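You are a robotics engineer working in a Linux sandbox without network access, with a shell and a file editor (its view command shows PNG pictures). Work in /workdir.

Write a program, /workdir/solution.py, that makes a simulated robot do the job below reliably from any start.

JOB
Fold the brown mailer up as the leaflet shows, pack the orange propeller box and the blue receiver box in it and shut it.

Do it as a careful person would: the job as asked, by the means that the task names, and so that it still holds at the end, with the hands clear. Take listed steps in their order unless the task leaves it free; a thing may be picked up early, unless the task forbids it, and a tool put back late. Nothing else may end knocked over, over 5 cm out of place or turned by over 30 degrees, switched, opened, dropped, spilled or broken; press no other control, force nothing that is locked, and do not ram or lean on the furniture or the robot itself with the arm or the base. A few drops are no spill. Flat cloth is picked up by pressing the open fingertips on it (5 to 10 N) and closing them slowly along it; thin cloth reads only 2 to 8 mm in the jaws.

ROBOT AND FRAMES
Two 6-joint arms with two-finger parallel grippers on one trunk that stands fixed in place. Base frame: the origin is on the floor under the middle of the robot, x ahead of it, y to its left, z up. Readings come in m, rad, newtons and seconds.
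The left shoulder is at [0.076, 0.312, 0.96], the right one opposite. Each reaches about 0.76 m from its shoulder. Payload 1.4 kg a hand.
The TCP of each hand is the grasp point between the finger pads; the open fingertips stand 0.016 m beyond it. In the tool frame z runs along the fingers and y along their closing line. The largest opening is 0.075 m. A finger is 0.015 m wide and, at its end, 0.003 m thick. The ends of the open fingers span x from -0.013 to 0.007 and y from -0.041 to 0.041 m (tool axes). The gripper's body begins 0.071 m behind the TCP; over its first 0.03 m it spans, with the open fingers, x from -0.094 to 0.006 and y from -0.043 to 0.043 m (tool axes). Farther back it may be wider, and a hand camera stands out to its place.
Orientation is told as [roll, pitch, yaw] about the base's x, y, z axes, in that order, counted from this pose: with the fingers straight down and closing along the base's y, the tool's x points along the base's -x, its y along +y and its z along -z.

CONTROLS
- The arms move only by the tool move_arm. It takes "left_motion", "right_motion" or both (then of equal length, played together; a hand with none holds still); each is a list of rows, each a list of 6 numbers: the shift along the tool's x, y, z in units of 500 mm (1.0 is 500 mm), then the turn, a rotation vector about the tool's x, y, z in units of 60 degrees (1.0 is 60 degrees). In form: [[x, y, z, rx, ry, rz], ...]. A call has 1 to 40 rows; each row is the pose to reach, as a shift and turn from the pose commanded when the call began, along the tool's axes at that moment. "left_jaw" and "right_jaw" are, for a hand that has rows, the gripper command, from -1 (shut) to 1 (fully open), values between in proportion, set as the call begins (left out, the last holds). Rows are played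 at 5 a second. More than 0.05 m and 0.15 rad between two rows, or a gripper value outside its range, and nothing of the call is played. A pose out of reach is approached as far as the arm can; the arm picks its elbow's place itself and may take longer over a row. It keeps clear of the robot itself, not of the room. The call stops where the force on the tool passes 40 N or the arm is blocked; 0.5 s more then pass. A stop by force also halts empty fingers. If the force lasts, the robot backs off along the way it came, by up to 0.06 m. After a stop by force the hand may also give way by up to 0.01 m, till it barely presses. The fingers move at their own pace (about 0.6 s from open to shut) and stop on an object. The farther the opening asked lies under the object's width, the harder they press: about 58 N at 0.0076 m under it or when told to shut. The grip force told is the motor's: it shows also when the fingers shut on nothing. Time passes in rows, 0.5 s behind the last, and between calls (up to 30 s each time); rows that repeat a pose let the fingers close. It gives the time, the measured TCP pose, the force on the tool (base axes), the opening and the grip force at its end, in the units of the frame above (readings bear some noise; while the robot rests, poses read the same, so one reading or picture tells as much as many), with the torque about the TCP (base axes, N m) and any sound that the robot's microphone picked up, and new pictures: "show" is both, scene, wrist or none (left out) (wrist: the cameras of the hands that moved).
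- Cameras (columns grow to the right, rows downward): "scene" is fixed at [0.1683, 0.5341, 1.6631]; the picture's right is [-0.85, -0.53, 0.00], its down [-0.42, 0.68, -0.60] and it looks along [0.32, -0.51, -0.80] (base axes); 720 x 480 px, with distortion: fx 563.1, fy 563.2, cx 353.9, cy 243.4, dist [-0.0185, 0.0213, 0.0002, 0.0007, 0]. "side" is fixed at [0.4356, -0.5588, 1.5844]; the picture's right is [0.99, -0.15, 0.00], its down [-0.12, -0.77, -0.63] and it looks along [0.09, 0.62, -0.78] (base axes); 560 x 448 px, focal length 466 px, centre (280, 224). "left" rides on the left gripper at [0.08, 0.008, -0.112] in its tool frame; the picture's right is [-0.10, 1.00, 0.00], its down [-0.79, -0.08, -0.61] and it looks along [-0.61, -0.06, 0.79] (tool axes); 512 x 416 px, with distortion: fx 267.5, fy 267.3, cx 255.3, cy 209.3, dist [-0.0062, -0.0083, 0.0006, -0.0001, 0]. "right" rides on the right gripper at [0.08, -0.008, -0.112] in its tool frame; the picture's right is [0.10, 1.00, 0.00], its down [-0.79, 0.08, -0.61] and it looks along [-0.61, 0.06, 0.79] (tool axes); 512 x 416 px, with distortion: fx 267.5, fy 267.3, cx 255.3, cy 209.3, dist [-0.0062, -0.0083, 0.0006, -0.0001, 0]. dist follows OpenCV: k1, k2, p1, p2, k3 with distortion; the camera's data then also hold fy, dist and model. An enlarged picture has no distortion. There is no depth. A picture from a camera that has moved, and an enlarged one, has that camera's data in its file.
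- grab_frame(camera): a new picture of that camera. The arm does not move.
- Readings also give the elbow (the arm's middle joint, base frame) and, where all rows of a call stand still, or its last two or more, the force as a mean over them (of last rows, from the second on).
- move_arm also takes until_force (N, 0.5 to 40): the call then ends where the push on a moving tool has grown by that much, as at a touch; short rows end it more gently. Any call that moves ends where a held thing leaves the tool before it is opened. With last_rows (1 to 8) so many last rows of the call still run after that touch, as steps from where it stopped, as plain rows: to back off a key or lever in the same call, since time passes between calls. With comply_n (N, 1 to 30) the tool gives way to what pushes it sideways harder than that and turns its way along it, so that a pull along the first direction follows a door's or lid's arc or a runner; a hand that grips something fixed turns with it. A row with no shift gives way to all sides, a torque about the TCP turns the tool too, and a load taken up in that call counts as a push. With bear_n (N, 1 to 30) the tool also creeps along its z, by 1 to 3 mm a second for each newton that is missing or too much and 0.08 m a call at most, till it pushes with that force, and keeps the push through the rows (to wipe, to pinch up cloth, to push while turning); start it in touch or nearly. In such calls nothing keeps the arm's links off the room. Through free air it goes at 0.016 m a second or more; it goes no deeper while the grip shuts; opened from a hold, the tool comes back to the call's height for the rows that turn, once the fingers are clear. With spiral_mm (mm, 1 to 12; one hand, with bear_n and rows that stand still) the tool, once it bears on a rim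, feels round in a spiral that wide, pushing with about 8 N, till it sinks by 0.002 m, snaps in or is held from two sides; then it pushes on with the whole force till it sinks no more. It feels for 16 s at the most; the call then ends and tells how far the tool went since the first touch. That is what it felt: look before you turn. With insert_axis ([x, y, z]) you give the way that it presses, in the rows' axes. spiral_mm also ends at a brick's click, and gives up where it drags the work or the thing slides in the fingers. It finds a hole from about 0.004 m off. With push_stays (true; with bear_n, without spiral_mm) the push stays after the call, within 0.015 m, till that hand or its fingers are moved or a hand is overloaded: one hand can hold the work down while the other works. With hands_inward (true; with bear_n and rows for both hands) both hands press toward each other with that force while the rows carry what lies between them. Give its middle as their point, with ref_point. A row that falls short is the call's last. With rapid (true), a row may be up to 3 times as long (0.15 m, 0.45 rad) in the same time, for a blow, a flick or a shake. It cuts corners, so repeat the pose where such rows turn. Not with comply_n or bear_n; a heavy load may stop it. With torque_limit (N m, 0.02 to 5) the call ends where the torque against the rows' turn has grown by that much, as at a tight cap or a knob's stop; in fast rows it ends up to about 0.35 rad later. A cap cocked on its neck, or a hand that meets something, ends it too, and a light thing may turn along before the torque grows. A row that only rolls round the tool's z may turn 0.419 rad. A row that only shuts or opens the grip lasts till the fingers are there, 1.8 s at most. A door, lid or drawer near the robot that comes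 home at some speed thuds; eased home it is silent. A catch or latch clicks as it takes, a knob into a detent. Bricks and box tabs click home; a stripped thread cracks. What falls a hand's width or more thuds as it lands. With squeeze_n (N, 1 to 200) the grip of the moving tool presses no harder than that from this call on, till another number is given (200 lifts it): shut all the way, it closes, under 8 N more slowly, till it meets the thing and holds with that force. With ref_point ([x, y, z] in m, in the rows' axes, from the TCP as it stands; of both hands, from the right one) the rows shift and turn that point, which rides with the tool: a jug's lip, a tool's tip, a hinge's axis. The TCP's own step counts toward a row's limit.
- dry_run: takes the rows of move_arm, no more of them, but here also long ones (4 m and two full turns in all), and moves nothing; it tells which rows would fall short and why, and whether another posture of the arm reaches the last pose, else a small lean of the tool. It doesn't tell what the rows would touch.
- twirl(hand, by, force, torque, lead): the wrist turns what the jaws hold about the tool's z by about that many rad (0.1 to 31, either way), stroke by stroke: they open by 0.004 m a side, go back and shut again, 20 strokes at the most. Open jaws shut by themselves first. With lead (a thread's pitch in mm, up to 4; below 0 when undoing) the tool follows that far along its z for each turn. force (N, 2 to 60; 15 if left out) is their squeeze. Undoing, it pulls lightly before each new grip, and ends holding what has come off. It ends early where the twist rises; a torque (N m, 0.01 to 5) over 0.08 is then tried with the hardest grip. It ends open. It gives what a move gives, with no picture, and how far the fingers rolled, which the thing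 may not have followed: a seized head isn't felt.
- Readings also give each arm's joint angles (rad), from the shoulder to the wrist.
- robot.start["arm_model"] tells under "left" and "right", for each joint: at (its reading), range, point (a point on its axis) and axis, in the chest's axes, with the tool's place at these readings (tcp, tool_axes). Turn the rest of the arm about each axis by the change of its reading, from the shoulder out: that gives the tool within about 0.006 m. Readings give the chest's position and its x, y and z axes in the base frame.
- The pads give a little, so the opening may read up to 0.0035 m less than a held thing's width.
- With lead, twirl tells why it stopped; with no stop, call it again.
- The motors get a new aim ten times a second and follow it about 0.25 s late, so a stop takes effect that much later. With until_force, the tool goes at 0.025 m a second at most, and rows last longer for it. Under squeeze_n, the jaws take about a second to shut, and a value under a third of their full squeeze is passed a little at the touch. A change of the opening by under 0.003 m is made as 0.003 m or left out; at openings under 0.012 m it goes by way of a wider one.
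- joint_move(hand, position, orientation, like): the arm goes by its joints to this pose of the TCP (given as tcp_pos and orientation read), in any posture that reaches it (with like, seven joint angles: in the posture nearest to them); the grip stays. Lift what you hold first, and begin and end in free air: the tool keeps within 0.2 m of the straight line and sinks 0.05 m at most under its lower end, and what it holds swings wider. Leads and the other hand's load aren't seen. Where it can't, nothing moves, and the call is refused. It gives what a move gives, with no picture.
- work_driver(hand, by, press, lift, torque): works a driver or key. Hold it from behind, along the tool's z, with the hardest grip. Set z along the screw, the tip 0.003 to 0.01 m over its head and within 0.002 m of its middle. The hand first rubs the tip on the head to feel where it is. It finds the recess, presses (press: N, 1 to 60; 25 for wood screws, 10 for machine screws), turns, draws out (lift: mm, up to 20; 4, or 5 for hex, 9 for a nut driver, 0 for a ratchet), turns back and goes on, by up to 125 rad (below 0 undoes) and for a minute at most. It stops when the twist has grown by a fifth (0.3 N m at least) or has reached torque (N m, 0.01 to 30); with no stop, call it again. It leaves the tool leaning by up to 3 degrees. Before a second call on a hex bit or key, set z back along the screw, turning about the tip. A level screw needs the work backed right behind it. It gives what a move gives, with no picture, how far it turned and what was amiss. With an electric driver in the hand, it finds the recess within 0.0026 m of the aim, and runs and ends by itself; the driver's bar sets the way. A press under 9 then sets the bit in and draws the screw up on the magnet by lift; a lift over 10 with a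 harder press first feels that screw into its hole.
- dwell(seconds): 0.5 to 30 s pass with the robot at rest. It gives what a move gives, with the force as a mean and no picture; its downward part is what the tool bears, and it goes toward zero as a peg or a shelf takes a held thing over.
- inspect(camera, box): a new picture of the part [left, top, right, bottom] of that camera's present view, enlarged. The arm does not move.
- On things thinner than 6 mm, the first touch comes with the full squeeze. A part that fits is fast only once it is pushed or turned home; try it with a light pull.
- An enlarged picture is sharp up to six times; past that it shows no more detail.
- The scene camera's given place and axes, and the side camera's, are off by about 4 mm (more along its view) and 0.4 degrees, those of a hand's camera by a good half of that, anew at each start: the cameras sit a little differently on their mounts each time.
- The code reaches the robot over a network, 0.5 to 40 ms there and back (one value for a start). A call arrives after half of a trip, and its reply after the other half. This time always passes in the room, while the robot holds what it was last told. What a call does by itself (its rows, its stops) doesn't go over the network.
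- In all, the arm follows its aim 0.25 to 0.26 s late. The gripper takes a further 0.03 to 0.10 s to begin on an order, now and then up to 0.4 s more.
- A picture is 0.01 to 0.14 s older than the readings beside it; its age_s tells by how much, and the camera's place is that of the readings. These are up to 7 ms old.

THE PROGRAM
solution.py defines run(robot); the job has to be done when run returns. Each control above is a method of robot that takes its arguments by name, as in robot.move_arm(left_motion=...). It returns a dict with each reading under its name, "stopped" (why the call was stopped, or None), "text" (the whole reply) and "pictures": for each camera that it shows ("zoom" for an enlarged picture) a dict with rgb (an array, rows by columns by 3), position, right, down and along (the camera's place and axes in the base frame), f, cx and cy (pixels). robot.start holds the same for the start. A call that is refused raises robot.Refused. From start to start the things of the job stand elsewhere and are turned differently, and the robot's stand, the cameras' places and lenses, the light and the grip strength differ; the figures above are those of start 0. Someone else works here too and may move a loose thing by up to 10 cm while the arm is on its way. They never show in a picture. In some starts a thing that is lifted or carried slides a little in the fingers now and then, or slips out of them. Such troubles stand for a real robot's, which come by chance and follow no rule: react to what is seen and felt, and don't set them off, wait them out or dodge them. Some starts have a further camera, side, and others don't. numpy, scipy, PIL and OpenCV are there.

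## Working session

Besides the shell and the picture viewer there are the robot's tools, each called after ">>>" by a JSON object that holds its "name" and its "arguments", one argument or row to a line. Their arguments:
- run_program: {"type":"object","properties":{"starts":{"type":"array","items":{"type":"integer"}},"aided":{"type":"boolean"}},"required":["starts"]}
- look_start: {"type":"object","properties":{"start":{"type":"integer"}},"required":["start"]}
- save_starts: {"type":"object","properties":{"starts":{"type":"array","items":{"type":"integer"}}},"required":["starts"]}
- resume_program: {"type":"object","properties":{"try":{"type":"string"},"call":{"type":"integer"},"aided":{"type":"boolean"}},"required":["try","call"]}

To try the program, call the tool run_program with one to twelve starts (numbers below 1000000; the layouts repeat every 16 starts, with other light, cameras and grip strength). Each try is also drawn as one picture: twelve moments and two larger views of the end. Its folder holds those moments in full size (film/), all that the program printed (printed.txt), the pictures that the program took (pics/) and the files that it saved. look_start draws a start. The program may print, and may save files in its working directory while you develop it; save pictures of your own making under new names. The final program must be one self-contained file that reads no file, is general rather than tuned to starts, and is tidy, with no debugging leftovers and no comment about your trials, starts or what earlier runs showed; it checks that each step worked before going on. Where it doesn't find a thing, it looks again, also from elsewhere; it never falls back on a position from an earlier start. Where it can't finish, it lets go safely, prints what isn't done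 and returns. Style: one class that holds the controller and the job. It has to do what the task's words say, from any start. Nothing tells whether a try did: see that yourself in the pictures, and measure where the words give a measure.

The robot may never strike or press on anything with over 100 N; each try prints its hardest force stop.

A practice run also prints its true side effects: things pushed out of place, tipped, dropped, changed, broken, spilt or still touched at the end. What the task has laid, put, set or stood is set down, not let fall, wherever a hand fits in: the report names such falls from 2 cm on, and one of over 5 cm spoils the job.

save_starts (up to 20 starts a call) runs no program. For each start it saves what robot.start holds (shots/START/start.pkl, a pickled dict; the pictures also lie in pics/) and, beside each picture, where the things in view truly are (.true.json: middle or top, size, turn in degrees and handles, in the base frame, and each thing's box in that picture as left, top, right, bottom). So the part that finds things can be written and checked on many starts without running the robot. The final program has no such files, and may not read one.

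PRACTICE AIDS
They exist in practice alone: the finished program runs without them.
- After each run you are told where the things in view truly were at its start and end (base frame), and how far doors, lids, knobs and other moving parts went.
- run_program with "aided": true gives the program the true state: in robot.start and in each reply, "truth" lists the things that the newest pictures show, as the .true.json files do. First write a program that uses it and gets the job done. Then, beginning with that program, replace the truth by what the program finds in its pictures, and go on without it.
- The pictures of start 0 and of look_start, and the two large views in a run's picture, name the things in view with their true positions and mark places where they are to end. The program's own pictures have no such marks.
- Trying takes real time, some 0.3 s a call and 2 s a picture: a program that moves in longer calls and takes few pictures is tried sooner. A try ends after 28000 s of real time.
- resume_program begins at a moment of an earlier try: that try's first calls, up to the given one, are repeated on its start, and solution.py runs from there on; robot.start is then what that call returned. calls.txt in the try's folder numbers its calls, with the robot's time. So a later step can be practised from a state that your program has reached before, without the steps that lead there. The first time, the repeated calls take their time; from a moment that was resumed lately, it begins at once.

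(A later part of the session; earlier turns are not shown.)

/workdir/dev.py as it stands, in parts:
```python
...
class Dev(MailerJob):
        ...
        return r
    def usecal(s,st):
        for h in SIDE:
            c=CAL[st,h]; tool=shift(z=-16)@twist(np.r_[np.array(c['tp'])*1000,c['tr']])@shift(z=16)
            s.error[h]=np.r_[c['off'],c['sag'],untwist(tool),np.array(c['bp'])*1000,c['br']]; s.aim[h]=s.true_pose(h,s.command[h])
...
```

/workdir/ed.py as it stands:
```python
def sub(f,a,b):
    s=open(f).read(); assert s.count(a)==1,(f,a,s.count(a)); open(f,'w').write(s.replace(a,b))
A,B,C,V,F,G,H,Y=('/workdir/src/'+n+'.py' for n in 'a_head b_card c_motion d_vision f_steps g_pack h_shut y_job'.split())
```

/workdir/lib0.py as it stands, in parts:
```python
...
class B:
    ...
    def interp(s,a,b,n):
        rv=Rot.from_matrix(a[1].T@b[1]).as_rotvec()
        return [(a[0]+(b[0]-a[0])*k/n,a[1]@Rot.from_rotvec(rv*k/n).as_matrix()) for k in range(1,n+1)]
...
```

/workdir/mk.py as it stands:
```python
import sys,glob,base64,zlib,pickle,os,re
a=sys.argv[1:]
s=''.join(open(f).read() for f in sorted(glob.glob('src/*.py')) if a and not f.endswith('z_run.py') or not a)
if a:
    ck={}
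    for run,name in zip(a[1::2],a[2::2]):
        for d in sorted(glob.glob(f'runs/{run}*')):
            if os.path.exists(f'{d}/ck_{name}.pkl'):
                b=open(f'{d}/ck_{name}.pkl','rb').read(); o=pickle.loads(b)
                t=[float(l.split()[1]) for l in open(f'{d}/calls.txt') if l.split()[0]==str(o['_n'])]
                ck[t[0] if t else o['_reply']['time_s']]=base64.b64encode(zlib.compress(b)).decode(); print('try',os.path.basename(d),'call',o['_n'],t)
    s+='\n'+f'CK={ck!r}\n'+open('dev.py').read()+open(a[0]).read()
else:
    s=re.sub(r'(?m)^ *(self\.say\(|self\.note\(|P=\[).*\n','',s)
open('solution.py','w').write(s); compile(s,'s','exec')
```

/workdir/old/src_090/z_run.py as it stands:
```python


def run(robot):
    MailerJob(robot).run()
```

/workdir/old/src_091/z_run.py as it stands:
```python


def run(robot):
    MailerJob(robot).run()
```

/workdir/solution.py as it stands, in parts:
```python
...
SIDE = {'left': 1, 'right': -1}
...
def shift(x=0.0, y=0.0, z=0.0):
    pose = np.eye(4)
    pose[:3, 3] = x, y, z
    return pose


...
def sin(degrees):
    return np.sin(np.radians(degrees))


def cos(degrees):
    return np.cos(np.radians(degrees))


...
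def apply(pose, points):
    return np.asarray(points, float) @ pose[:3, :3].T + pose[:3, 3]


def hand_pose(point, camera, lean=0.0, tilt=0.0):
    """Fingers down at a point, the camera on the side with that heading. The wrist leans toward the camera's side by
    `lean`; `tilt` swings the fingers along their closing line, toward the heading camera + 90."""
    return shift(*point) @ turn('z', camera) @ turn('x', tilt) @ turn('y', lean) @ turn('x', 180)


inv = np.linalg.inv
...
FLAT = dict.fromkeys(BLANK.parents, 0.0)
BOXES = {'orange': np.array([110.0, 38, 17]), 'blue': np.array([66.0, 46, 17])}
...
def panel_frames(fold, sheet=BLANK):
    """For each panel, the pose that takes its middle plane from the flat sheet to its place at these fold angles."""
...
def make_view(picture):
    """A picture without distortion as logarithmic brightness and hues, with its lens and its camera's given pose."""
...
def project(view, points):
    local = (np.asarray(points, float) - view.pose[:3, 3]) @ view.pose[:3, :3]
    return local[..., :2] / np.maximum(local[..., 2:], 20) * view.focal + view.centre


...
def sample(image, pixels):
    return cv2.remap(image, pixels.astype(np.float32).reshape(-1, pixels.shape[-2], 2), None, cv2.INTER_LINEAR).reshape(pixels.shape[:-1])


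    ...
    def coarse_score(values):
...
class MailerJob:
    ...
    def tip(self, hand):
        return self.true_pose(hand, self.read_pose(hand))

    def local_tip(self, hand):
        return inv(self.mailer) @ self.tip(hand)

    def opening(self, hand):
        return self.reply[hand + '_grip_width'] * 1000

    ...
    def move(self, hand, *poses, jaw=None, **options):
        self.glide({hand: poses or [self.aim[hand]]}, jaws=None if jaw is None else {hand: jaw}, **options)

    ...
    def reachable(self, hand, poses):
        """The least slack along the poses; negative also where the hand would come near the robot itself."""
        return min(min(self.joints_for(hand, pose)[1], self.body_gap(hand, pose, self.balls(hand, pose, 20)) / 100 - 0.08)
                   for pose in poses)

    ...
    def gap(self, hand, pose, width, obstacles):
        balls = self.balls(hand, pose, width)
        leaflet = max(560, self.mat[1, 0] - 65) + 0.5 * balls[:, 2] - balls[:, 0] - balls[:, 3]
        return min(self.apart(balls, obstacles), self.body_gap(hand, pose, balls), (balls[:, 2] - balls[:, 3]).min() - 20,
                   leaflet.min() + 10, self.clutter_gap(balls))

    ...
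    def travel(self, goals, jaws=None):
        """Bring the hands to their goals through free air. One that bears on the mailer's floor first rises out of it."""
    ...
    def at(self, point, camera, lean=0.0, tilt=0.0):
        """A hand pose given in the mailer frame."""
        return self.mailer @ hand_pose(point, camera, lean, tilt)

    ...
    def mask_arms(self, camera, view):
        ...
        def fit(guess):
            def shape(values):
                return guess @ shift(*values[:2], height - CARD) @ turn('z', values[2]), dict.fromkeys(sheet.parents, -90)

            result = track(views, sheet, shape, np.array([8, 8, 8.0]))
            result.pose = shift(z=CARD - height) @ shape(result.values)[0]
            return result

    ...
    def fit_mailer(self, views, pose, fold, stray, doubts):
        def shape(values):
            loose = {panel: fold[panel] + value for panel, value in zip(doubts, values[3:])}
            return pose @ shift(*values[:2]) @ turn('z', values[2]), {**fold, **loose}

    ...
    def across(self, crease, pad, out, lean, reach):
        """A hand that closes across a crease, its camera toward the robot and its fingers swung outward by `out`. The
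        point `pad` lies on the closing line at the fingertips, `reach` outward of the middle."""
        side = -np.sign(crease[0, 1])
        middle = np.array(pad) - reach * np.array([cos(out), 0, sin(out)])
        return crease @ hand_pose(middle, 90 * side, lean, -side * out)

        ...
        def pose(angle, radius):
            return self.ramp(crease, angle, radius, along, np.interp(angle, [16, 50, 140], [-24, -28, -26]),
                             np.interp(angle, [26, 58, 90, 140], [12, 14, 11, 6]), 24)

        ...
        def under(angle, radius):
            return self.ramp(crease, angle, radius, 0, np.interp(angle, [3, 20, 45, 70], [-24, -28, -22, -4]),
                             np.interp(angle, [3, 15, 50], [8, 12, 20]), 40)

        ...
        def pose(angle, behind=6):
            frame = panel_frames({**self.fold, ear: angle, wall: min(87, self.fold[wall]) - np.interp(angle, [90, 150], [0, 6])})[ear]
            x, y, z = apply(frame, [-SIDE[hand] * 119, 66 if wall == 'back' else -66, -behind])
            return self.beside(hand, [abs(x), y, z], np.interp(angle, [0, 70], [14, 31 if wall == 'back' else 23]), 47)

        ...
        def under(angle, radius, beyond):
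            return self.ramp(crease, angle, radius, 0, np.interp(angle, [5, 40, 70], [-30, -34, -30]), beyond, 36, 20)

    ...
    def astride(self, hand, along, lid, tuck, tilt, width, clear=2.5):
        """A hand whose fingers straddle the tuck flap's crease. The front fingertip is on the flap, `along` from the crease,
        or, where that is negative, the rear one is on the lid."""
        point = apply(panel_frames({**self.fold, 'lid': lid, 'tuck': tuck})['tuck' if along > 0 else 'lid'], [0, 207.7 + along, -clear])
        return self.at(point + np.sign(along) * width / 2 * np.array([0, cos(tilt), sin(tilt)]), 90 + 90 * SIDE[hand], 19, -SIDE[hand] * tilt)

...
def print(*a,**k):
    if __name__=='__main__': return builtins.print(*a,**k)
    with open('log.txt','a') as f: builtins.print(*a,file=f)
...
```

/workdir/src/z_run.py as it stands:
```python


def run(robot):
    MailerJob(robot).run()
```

```bash
cd /workdir && cat src/h_shut.py
```

```text
    # ---------------------------------------------------------------- shutting

    def on_tuck(self, hand, lid, tuck, tilt, along=36):
        point = apply(panel_frames({**self.fold, 'lid': lid, 'tuck': tuck})['tuck'], [-SIDE[hand] * 18, 207.7 + along, 0])
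        return self.at(point, 90 + 90 * SIDE[hand], 44, -SIDE[hand] * tilt)

    def hold_lid(self, hand):
        """Pinch the tuck flap, stand the lid nearly upright and bear on it. The open fingers first bring the flap into line
        with themselves by the lid's slack, or the pinch would drag the mailer."""
        lid, tuck = self.fold['lid'], self.fold['tuck']
        tilt = max(np.maximum(np.linspace(min(15, tuck), 15, 4), lid + tuck),
                   key=lambda tilt: min(0.15, self.reachable(hand, [shift(z=40) @ self.on_tuck(hand, lid, tuck, tilt)])))
        start = self.on_tuck(hand, lid, tuck, tilt)
        self.travel({hand: shift(z=40) @ start}, {hand: 50})
        self.move(hand, start, self.on_tuck(hand, tilt - tuck, tuck, tilt), pace=10)
        self.move(hand, jaw=0, rest=6, squeeze_n=50)
        self.say('pinched',hand[0],['lid','tuck'],((0,60,110),130))
        steps = np.linspace([tilt - tuck, tilt], [-4, max(28, tilt)], 5)
        self.move(hand, *[shift(z=-2.5) @ self.on_tuck(hand, lid, tilt - lid, tilt) for lid, tilt in steps], pace=6)
        self.say('stood',hand[0],['lid','tuck'],((0,60,110),130))
        self.press(hand, 9, 12)
        self.say('borne',hand[0],['lid','tuck'],((0,60,110),130))
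        self.expect('lid', -6, 8)
        self.expect('tuck', max(28, tilt) + 8, 10)
        self.look(OTHER[hand])

    def fold_wing(self, hand):
        """Sweep a wing so far in that it springs back no farther than square, or it would land on the side wall."""
        wing, last = hand + ' wing', 157

        def pose(angle, behind=6):
            x, y, z = apply(panel_frames({**self.fold, wing: angle})[wing], [-SIDE[hand] * 116, 165, -behind])
            return self.beside(hand, [abs(x), y, z], np.interp(angle, [0, 70, 150], [14, 28, 32]), 48)

        first = self.fold[wing] - 3
        start = pose(first, 22)
        self.travel({hand: start @ shift(z=-40)}, {hand: 0})
        P=[wing,'lid','tuck']; Z=((0,60,110),130)
        self.move(hand, start, *map(pose, np.linspace(first, last, 18)), pace=8, rest=2)
        self.robot.dwell(seconds=8)
        self.move(hand, *map(pose, np.linspace(last, 60, 10)), pose(60) @ shift(z=-50), pace=10)
        self.say('wing off','',P,Z)
        self.expect(wing, 88, 35)

    def free_lid(self, hand):
        self.move(hand, shift(z=1) @ self.tip(hand), jaw=50, rest=4, squeeze_n=200)
        self.move(hand, shift(z=15) @ self.aim[hand] @ shift(z=-40))
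        self.expect('lid', min(-17, self.fold['lid']), 9)
        self.expect('tuck', self.fold['tuck'], 12)

    def bend_tuck(self, hand):
        """Turn the pinched tuck flap down against the lid."""
        lid, tilt = self.fold['lid'], self.fold['lid'] + self.fold['tuck']
        steps = [(lid + k * (-25 - lid), tilt + k * (72 - tilt)) for k in np.linspace(0, 1, 12)]
        self.move(hand, *[shift(z=-4) @ self.on_tuck(hand, lid, tilt - lid, tilt) for lid, tilt in steps], pace=7)
        self.say('bent',hand[0],['lid','tuck'],((0,60,110),130))
        self.robot.dwell(seconds=5)
        self.move(hand, *[shift(z=-2) @ self.on_tuck(hand, -22, tilt + 22, tilt) for tilt in (66, 58, 50, 42)], pace=7)
        self.expect('lid', -23, 8)
        self.expect('tuck', 56, 12)

    def astride(self, hand, along, lid, tuck, tilt, width, clear=2.5):
        """A hand whose fingers straddle the tuck flap's crease. The front fingertip is on the flap, `along` from the crease,
        or, where that is negative, the rear one is on the lid."""
        point = apply(panel_frames({**self.fold, 'lid': lid, 'tuck': tuck})['tuck' if along > 0 else 'lid'], [0, 207.7 + along, -clear])
        return self.at(point + np.sign(along) * width / 2 * np.array([0, cos(tilt), sin(tilt)]), 90 + 90 * SIDE[hand], 19, -SIDE[hand] * tilt)

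    def bow_tuck(self, hand):
        """Bow the tuck flap down under the front fingertip. The lid leans forward meanwhile as far as its spring lets it."""
        P=['lid','tuck']; Z=((0,20,90),130)
        lid, tuck = self.fold['lid'], self.fold['tuck']
        start = self.astride(hand, 43, lid, tuck, 15, 60, 14)
        keys = np.maximum([[lid, tuck, 15], [10, 60, 12], [22, 76, 6], [27, 92, -2], [26, 106, -10]], [lid, tuck, -10])
        self.travel({hand: shift(z=20) @ start}, {hand: 60})
        self.move(hand, start, *[self.astride(hand, 43, *angles, 60) for pair in zip(keys, keys[1:]) for angles in np.linspace(*pair, 5)],
                  pace=7, rest=2)
        self.say('bow',hand[0],P,Z)
        self.sight_lid(hand, keys[-1, 0] + 2, 102, 10)

    def wedge_tuck(self, hand, goal=116):
        """Take the bowed flap and the lid between the fingers as a wedge. The flap is bent no farther than it must be to pass
        the front wall, for only its spring keeps the lid shut."""
        P=['lid','tuck']; Z=((0,20,90),130)
        lid, tuck, along = self.fold['lid'], self.fold['tuck'], self.fingertip_on(hand, 'tuck')
        self.say('along %.0f'%along)
        offset = shift(*self.aim[hand][:3, 3] - self.astride(hand, along, lid, tuck, -10, 60)[:3, 3])
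        for angle, jaw in np.linspace([tuck, 60], [goal, along * sin(goal) / sin(60) + 3], 5)[1:]:
            self.move(hand, offset @ self.astride(hand, along, lid - 2, angle, -10, jaw), jaw=jaw, pace=5)
        self.say('wedged',hand[0],P,Z)

    def sight_lid(self, hand, lid, tuck, doubt):
        self.expect('lid', lid, doubt)
        self.expect('tuck', tuck, doubt)
        self.look(OTHER[hand])

    def fingertip_on(self, hand, panel):
        """How far beyond the tuck flap's crease the front fingertip lies on the flap, or the rear one on the lid."""
        finger = [0, SIDE[hand] * self.opening(hand) / (2 if panel == 'lid' else -2), 0]
        return apply(inv(self.mailer @ panel_frames(self.fold)[panel]) @ self.tip(hand), finger)[1] - 207.7

    def swing_lid(self, hand, last):
        """Swing the wedged lid about its crease. The wedge tends to creep out of the fingers, so they take it up first."""
        def lid_at(angle):
            return self.mailer @ panel_frames({**self.fold, 'lid': angle})['lid']

        P=['lid','tuck']; Z=((0,20,90),130)
        first, tuck = self.fold['lid'], self.fold['tuck']
        if tuck < 111:
            self.move(hand, jaw=self.opening(hand) - 3 - (111 - tuck) / 2, rest=2)
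        grip = inv(lid_at(first)) @ self.aim[hand]
        self.move(hand, *[lid_at(lid) @ shift(y=(first - lid) / 25) @ grip for lid in np.linspace(first, last, 6)], pace=6, rest=2)
        self.say('swung',hand[0],P,Z)
        self.sight_lid(hand, last - 2, max(112, tuck - 4), 8)

    def lay_lid(self, hand):
        """Let the tuck flap go behind the front wall, and lay the lid down with the rear fingertip."""
        P=['lid','tuck']; Z=((0,20,90),130)
        along, width = self.fingertip_on(hand, 'lid'), self.opening(hand)
        for lid, tilt, wider in ((73, 28, 6), (78, 14, 16), (84, 4, 24), (88, 0, 24)):
            self.move(hand, self.astride(hand, along, lid, 0, tilt, width + wider, 4), jaw=width + wider, pace=6)
            self.say(lid,hand[0],P,Z)
        self.press(hand, 8, 14)
        self.say('flush',hand[0],P,Z)
        self.rise(hand, 45)
        self.say('laid',hand[0],P,Z)
        self.expect('lid', 87, 10, 50)
        self.expect('tuck', 92, 8, 68)

    def press_lid(self, hand):
        P=['lid','tuck']; Z=((0,20,90),130)
        poses = [self.astride(hand, -18, lid, 0, 0, 0) for lid in np.linspace(self.fold['lid'] - 8, 88, 5)]
        self.travel({hand: shift(z=15) @ poses[0]}, {hand: 0})
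        self.move(hand, *poses, pace=5)
        self.press(hand, 11, 12)
        self.say('pressed',hand[0],P,Z)
        self.robot.dwell(seconds=10)
        self.rise(hand, 40)
        self.say('off',hand[0],P,Z)
        self.expect('lid', 90, 6, 79)
        self.expect('tuck', 89, 4, 98)
```

```bash
cd /workdir && python mk.py && wc solution.py && awk '{ if (length($0)>130) print FILENAME": "FNR": "length($0) }' solution.py | wc -l && awk '{ if (length($0)>140) print FNR": "length($0) }' solution.py; grep -n "say\|note(\|truth\|P=\|Z=" solution.py; cat > lint.py <<'EOF'
import ast,re,collections
src=open('solution.py').read(); t=ast.parse(src)
words=collections.Counter(re.findall(r'[A-Za-z_]\w*',src))
for n in ast.walk(t):
    if isinstance(n,(ast.FunctionDef,ast.ClassDef)) and words[n.name]<2: print('unused def',n.name)
    if isinstance(n,(ast.Import,ast.ImportFrom)):
        for a in n.names:
            if words[a.asname or a.name]<2: print('unused import',a.name)
for n in t.body:
    if isinstance(n,ast.Assign):
        for x in ast.walk(n.targets[0]):
            if isinstance(x,ast.Name) and words[x.id]<2: print('unused const',x.id)
for f in ast.walk(t):
    if isinstance(f,ast.FunctionDef):
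        st={x.id for x in ast.walk(f) if isinstance(x,ast.Name) and isinstance(x.ctx,ast.Store)}|{a.arg for a in f.args.args}
        ld={x.id for x in ast.walk(f) if isinstance(x,ast.Name) and isinstance(x.ctx,ast.Load)}
        u=st-ld-{'_','self'}
        if u: print(f.name,'unused',u)
attrs=collections.Counter((x.attr,type(x.ctx).__name__) for x in ast.walk(t) if isinstance(x,ast.Attribute))
for (a,c),n in attrs.items():
    if c=='Store' and (a,'Load') not in attrs: print('attr never read',a)
L=src.split('\n')
for i in range(len(L)-2):
    if L[i]=='' and L[i+1]=='' and (L[i+2]=='' or L[i+2].startswith(' ')): print('blank lines at',i+1)
    if re.match(r'\s*(def |class |# ---)',L[i+1]) and L[i].strip() and not L[i].strip().startswith(('@','"""','def ')) and not L[i].strip().endswith('"""'): print('no blank before',i+2,L[i+1][:40])
    if re.match(r'(def |class )',L[i+2]) and not (L[i]=='' and L[i+1]==''): print('two blanks before',i+3)
EOF
python lint.py
```

```text
 1570 10462 88306 solution.py
31
27: 143
725: 142
790: 142
792: 145
1016: 141
1101: 149
1293: 142
1448: 141
1473: 142
unused def __init__
unused def local_tip
no blank before 823     # ----------------------------------
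blank lines at 1133
blank lines at 1134
```

```bash
cd /workdir && for n in 27 725 790 792 1016 1101 1293 1448 1473; do sed -n ${n}p solution.py; done; sed -n 1128,1138p solution.py; awk '{ if (length($0)>132) print FNR": "$0 }' solution.py
```

```text
FINGER_HULL = np.array([[x, y, z] for z, back, thick in ((2, -10, 5), (-30, -34, 12), (-72, -95, 27)) for x in (back, 8) for y in (-2, thick)])
            return max((self.fit_mailer(views, pose, fold, stray, self.doubt) for pose in poses for fold in folds), key=lambda fit: fit.score)
            poses = [weights @ untwist(inv(self.camera_pose(view.camera, view.given) @ seen) @ self.mailer) for view, seen, weights in sights]
            return np.r_[np.ravel(poses), np.ravel([tip[:, :2] / tip[:, 2:] - rays for tip, rays in zip(tips, apexes.values())]) / 0.002, values]
                     and self.apart(self.balls(hand, self.mailer @ grip, 44), lid) > 3 and self.reachable(hand, [self.mailer @ grip]) > 0.05]
        self.move(hand, *[shift(*self.mailer[:3, 1] * -sign * k * 9) @ pose(first + k * (94 - first)) for k in np.linspace(0, 1, 5)], pace=4, rest=3)
        return self.at(point + np.sign(along) * width / 2 * np.array([0, cos(tilt), sin(tilt)]), 90 + 90 * SIDE[hand], 19, -SIDE[hand] * tilt)
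            for attempt in self.until(lambda: self.fold[hand + ' top'] > 22 < self.fold[hand + ' outer'], f'the {hand} side wall is not up'):
        return max(4 * np.sum(sample(view.colour * view.free, project(view, inside)) > 0.5) for view in views) > 0.25 * BOXES[name][:2].prod()
                self.move(hand, self.beside(hand, [83, 0, height - sink], 21, 0), pace=3)
        self.move(hand, shift(z=2) @ self.tip(hand), jaw=30, rest=3, squeeze_n=200)
        self.rise(hand, 70)
        for panel, sprung in (('outer', 51), ('top', 55), ('inner', 55)):
            self.expect(f'{hand} {panel}', 90, 4 if self.clicks > clicks else 16, sprung)



    # ---------------------------------------------------------------- the two boxes

    def carrying(self, hand, grip, start, goal):
27: FINGER_HULL = np.array([[x, y, z] for z, back, thick in ((2, -10, 5), (-30, -34, 12), (-72, -95, 27)) for x in (back, 8) for y in (-2, thick)])
187:     return cv2.remap(image, pixels.astype(np.float32).reshape(-1, pixels.shape[-2], 2), None, cv2.INTER_LINEAR).reshape(pixels.shape[:-1])
224:                'orange': [(red_over_green - np.interp(np.exp(view.light), [90, 145], [0.46, 0.22])) / 0.08, (green_over_blue - 0.4) / 0.12]}
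281:         across = np.array([np.linalg.norm(slopes[:, 0] * cos(slant) + slopes[:, 1] * sin(slant), axis=0) for slant in np.arange(8) * 22.5])
297:         return middles + outward * offset[:, None], outward, weight, np.clip((strength[np.arange(len(best)), best] - 0.05) / 0.15, 0, 1)
320:     return SimpleNamespace(values=values, information=information, found=4 * trust.sum() / (weight.sum() + 10), score=coarse_score(values))
537:             return len(rows) + 1e6 * max(0, -slack) + sum(max(0, 30 - self.gap(hand, pose, width, obstacles)) ** 2 / 20 for pose in rows)
559:         routes = {hand: self.route(hand, goal, (jaws or {}).get(hand, self.opening(hand)), obstacles) for hand, goal in goals.items()}
634:                 return self.mask_arms(camera, make_view(self.robot.inspect(camera=camera, box=box.ravel().tolist())['pictures']['zoom']))
653:             self.travel({hand: hand_pose([x, y * side, 165], camera * side, 14) for hand, side in SIDE.items()}, dict.fromkeys(SIDE, 75))
725:             return max((self.fit_mailer(views, pose, fold, stray, self.doubt) for pose in poses for fold in folds), key=lambda fit: fit.score)
731:         folds = [self.fold, self.otherwise] if max(abs(self.fold[panel] - self.otherwise[panel]) for panel in FLAT) > 6 else [self.fold]
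748:         goals = {hand: hand_pose([x, y + out * SIDE[hand], height], 180, 15, 38 * SIDE[hand]) @ shift(25, 0, -150) for hand in hands}
790:             poses = [weights @ untwist(inv(self.camera_pose(view.camera, view.given) @ seen) @ self.mailer) for view, seen, weights in sights]
792:             return np.r_[np.ravel(poses), np.ravel([tip[:, :2] / tip[:, 2:] - rays for tip, rays in zip(tips, apexes.values())]) / 0.002, values]
976:                            np.interp(angle, [40, 90, 112, 140], [0, 18, 18, 0]), np.interp(angle, [0, 50, 95, 112, 138], [4, 18, 18, 8, 3]))
985:         self.move(hand, start, *[under(angle, radius - np.interp(angle, [3, 10, 70], [0, 2, 4])) for angle in np.arange(first, 71, 2.5)],
1016:                      and self.apart(self.balls(hand, self.mailer @ grip, 44), lid) > 3 and self.reachable(hand, [self.mailer @ grip]) > 0.05]
1053:             frame = panel_frames({**self.fold, ear: angle, wall: min(87, self.fold[wall]) - np.interp(angle, [90, 150], [0, 6])})[ear]
1101:         self.move(hand, *[shift(*self.mailer[:3, 1] * -sign * k * 9) @ pose(first + k * (94 - first)) for k in np.linspace(0, 1, 5)], pace=4, rest=3)
1158:                 ease = min(slack, 0.15) - 0.02 * leans.index(lean) - len(way) / 800 + min(gap, 5) / 150 + 1e-4 * SIDE[hand] * start[1, 3]
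1292:         point = apply(panel_frames({**self.fold, 'lid': lid, 'tuck': tuck})['tuck' if along > 0 else 'lid'], [0, 207.7 + along, -clear])
1293:         return self.at(point + np.sign(along) * width / 2 * np.array([0, cos(tilt), sin(tilt)]), 90 + 90 * SIDE[hand], 19, -SIDE[hand] * tilt)
1301:         self.move(hand, start, *[self.astride(hand, 43, *angles, 60) for pair in zip(keys, keys[1:]) for angles in np.linspace(*pair, 5)],
1448:             for attempt in self.until(lambda: self.fold[hand + ' top'] > 22 < self.fold[hand + ' outer'], f'the {hand} side wall is not up'):
1457:             for _ in self.until(lambda: self.fold[hand + ' top'] + self.fold[hand + ' inner'] > 165, f'the {hand} wall is not locked', 4):
1473:         return max(4 * np.sum(sample(view.colour * view.free, project(view, inside)) > 0.5) for view in views) > 0.25 * BOXES[name][:2].prod()
```

```bash
cd /workdir && cp -r src old/src_092pre && python - <<'EOF'
from ed import *
sub(A,"FINGER_HULL = np.array([[x, y, z] for z, back, thick in ((2, -10, 5), (-30, -34, 12), (-72, -95, 27)) for x in (back, 8) for y in (-2, thick)])",
"FINGER_HULL = np.array([[x, y, z] for z, back, thick in ((2, -10, 5), (-30, -34, 12), (-72, -95, 27))\n                        for x in (back, 8) for y in (-2, thick)])")
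sub(B,"    return cv2.remap(image, pixels.astype(np.float32).reshape(-1, pixels.shape[-2], 2), None, cv2.INTER_LINEAR).reshape(pixels.shape[:-1])",
"    grid = pixels.astype(np.float32).reshape(-1, pixels.shape[-2], 2)\n    return cv2.remap(image, grid, None, cv2.INTER_LINEAR).reshape(pixels.shape[:-1])")
sub(B,"[0.46, 0.22])) / 0.08, (green_over_blue - 0.4) / 0.12]}","[0.46, 0.22])) / 0.08,\n                          (green_over_blue - 0.4) / 0.12]}")
sub(B,"axis=0) for slant in np.arange(8) * 22.5])","axis=0)\n                           for slant in np.arange(8) * 22.5])")
sub(B,"        return middles + outward * offset[:, None], outward, weight, np.clip((strength[np.arange(len(best)), best] - 0.05) / 0.15, 0, 1)",
"        clearness = np.clip((strength[np.arange(len(best)), best] - 0.05) / 0.15, 0, 1)\n        return middles + outward * offset[:, None], outward, weight, clearness")
sub(B,"    return SimpleNamespace(values=values, information=information, found=4 * trust.sum() / (weight.sum() + 10), score=coarse_score(values))",
"    share = 4 * trust.sum() / (weight.sum() + 10)\n    return SimpleNamespace(values=values, information=information, found=share, score=coarse_score(values))")
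sub(C,"            return len(rows) + 1e6 * max(0, -slack) + sum(max(0, 30 - self.gap(hand, pose, width, obstacles)) ** 2 / 20 for pose in rows)",
"            nearness = sum(max(0, 30 - self.gap(hand, pose, width, obstacles)) ** 2 / 20 for pose in rows)\n            return len(rows) + 1e6 * max(0, -slack) + nearness")
sub(C,"self.opening(hand)), obstacles) for hand, goal in goals.items()}","self.opening(hand)), obstacles)\n                  for hand, goal in goals.items()}")
sub(C,"""    def local_tip(self, hand):
        return inv(self.mailer) @ self.tip(hand)

""","")
s=open('dev.py').read(); s=s.replace("    def usecal(s,st):","    def local_tip(s,h): return inv(s.mailer)@s.tip(h)\n    def usecal(s,st):"); open('dev.py','w').write(s)
sub(V,"                return self.mask_arms(camera, make_view(self.robot.inspect(camera=camera, box=box.ravel().tolist())['pictures']['zoom']))",
"                reply = self.robot.inspect(camera=camera, box=box.ravel().tolist())\n                return self.mask_arms(camera, make_view(reply['pictures']['zoom']))")
sub(V,"            self.travel({hand: hand_pose([x, y * side, 165], camera * side, 14) for hand, side in SIDE.items()}, dict.fromkeys(SIDE, 75))",
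"            goals = {hand: hand_pose([x, y * side, 165], camera * side, 14) for hand, side in SIDE.items()}\n            self.travel(goals, dict.fromkeys(SIDE, 75))")
sub(V,"            return max((self.fit_mailer(views, pose, fold, stray, self.doubt) for pose in poses for fold in folds), key=lambda fit: fit.score)",
"            fits = [self.fit_mailer(views, pose, fold, stray, self.doubt) for pose in poses for fold in folds]\n            return max(fits, key=lambda fit: fit.score)")
sub(V,"        folds = [self.fold, self.otherwise] if max(abs(self.fold[panel] - self.otherwise[panel]) for panel in FLAT) > 6 else [self.fold]",
"        twofold = max(abs(self.fold[panel] - self.otherwise[panel]) for panel in FLAT) > 6\n        folds = [self.fold, self.otherwise] if twofold else [self.fold]")
sub(V,"@ shift(25, 0, -150) for hand in hands}","@ shift(25, 0, -150)\n                 for hand in hands}")
sub(V,"@ seen) @ self.mailer) for view, seen, weights in sights]","@ seen) @ self.mailer)\n                     for view, seen, weights in sights]")
sub(V,"            return np.r_[np.ravel(poses), np.ravel([tip[:, :2] / tip[:, 2:] - rays for tip, rays in zip(tips, apexes.values())]) / 0.002, values]",
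"            fingers = [tip[:, :2] / tip[:, 2:] - rays for tip, rays in zip(tips, apexes.values())]\n            return np.r_[np.ravel(poses), np.ravel(fingers) / 0.002, values]")
sub(F,"[0, 18, 18, 0]), np.interp(angle, [0, 50, 95, 112, 138]","[0, 18, 18, 0]),\n                           np.interp(angle, [0, 50, 95, 112, 138]")
sub(F,"        self.move(hand, start, *[under(angle, radius - np.interp(angle, [3, 10, 70], [0, 2, 4])) for angle in np.arange(first, 71, 2.5)],\n                  self.across(crease, [70, 0, 96], -2, 12, 20), pace=10)",
"        scoop = [under(angle, radius - np.interp(angle, [3, 10, 70], [0, 2, 4])) for angle in np.arange(first, 71, 2.5)]\n        self.move(hand, start, *scoop, self.across(crease, [70, 0, 96], -2, 12, 20), pace=10)")
sub(F,"lid) > 3 and self.reachable(hand, [self.mailer @ grip]) > 0.05]","lid) > 3\n                     and self.reachable(hand, [self.mailer @ grip]) > 0.05]")
sub(F,"            frame = panel_frames({**self.fold, ear: angle, wall: min(87, self.fold[wall]) - np.interp(angle, [90, 150], [0, 6])})[ear]",
"            give = np.interp(angle, [90, 150], [0, 6])\n            frame = panel_frames({**self.fold, ear: angle, wall: min(87, self.fold[wall]) - give})[ear]")
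sub(F,"        self.move(hand, *[shift(*self.mailer[:3, 1] * -sign * k * 9) @ pose(first + k * (94 - first)) for k in np.linspace(0, 1, 5)], pace=4, rest=3)",
"        way = [shift(*self.mailer[:3, 1] * -sign * k * 9) @ pose(first + k * (94 - first)) for k in np.linspace(0, 1, 5)]\n        self.move(hand, *way, pace=4, rest=3)")
sub(G,"                ease = min(slack, 0.15) - 0.02 * leans.index(lean) - len(way) / 800 + min(gap, 5) / 150 + 1e-4 * SIDE[hand] * start[1, 3]\n                if self.reachable(hand, way[::2]) > 0:\n                    choices.append((ease, hand, grip, start))",
"                ease = min(slack, 0.15) - 0.02 * leans.index(lean) - len(way) / 800 + min(gap, 5) / 150\n                if self.reachable(hand, way[::2]) > 0:\n                    choices.append((ease + 1e-4 * SIDE[hand] * start[1, 3], hand, grip, start))")
sub(H,"""        point = apply(panel_frames({**self.fold, 'lid': lid, 'tuck': tuck})['tuck' if along > 0 else 'lid'], [0, 207.7 + along, -clear])
        return self.at(point + np.sign(along) * width / 2 * np.array([0, cos(tilt), sin(tilt)]), 90 + 90 * SIDE[hand], 19, -SIDE[hand] * tilt)""",
"""        frame = panel_frames({**self.fold, 'lid': lid, 'tuck': tuck})['tuck' if along > 0 else 'lid']
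        middle = apply(frame, [0, 207.7 + along, -clear]) + np.sign(along) * width / 2 * np.array([0, cos(tilt), sin(tilt)])
        return self.at(middle, 90 + 90 * SIDE[hand], 19, -SIDE[hand] * tilt)""")
sub(H,"""        self.move(hand, start, *[self.astride(hand, 43, *angles, 60) for pair in zip(keys, keys[1:]) for angles in np.linspace(*pair, 5)],
                  pace=7, rest=2)""","""        way = [self.astride(hand, 43, *angles, 60) for pair in zip(keys, keys[1:]) for angles in np.linspace(*pair, 5)]
        self.move(hand, start, *way, pace=7, rest=2)""")
sub(Y,"self.fold[hand + ' outer'], f'the {hand} side wall is not up'):","self.fold[hand + ' outer'],\n                                      f'the {hand} side wall is not up'):")
sub(Y,"self.fold[hand + ' inner'] > 165, f'the {hand} wall is not locked', 4):","self.fold[hand + ' inner'] > 165,\n                                f'the {hand} wall is not locked', 4):")
sub(Y,"        return max(4 * np.sum(sample(view.colour * view.free, project(view, inside)) > 0.5) for view in views) > 0.25 * BOXES[name][:2].prod()",
"        areas = [4 * np.sum(sample(view.colour * view.free, project(view, inside)) > 0.5) for view in views]\n        return max(areas) > 0.25 * BOXES[name][:2].prod()")
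sub(Y,"self.fold[hand + ' top'] > 22 < self.fold[hand + ' outer'],","min(self.fold[hand + ' top'], self.fold[hand + ' outer']) > 22,")
for f in (F,):
    s=open(f).read().rstrip('\n')+'\n'; open(f,'w').write('\n'+s if not s.startswith('\n') else s)
s=open(G).read(); open(G,'w').write('\n'+s.lstrip('\n'))
EOF
python mk.py && python lint.py; awk '{ if (length($0)>132) print FNR": "$0 }' solution.py; wc solution.py; grep -n -B3 -A2 "# ------" solution.py | head -80
```

```text
unused def __init__
 1589 10499 88805 solution.py
346-        self.box = {}
347-        self.clicks = 0
348-
349:    # ---------------------------------------------------------------- arm model
350-
351-    @staticmethod
--
403-        joints = joints - error[:6] - error[6:12] * self.weight_torques(hand, joints)
404-        return joints, min(slack, (joints - JOINT_RANGE[:, 0]).min(), (JOINT_RANGE[:, 1] - joints).min())
405-
406:    # ---------------------------------------------------------------- readings
407-
408-    def read_pose(self, hand):
--
419-    def push(self, hand):
420-        return self.reply[hand + '_force'][2]
421-
422:    # ---------------------------------------------------------------- motion
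423-
424-    def play(self, paths, jaws=None, **options):
--
596-            self.move(hand, self.tip(hand), jaw=min(75, self.opening(hand) + 10), rest=3, squeeze_n=200)
597-            self.draw_back(hand)
598-
599:    # ---------------------------------------------------------------- seeing
600-
601-    def camera_pose(self, camera, given):
--
762-        self.stand_by(*hands, **place)
763-        return self.look(*hands, stray=stray)
764-
765:    # ---------------------------------------------------------------- calibration
766-
767-    def viewpoints(self, hand, count):
--
833-        self.aim = {hand: self.true_pose(hand, self.command[hand]) for hand in SIDE}
834-        return agreeing > 0.8 and min(sum(view.camera == hand for view, *_ in sights) for hand in SIDE) >= 7
835-
836:    # ---------------------------------------------------------------- sliding the mailer
837-
838-    def slide(self, tracks):
--
901-        if away:
902-            self.travel(away)
903-
904:    # ---------------------------------------------------------------- folding
905-
906-    def crease(self, panel):
--
1148-        for panel, sprung in (('outer', 51), ('top', 55), ('inner', 55)):
1149-            self.expect(f'{hand} {panel}', 90, 4 if self.clicks > clicks else 16, sprung)
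1150-
1151:    # ---------------------------------------------------------------- the two boxes
1152-
1153-    def carrying(self, hand, grip, start, goal):
--
1246-            return None
1247-        return hand if self.carry(name, hand, grip, start @ shift(*off[:2, 3]) @ turn('z', swing), goal, nudge) else None
1248-
1249:    # ---------------------------------------------------------------- shutting
1250-
1251-    def on_tuck(self, hand, lid, tuck, tilt, along=36):
--
1368-        self.expect('lid', 90, 6, 79)
1369-        self.expect('tuck', 89, 4, 98)
1370-
1371:    # ---------------------------------------------------------------- the job
1372-
1373-    @staticmethod
```

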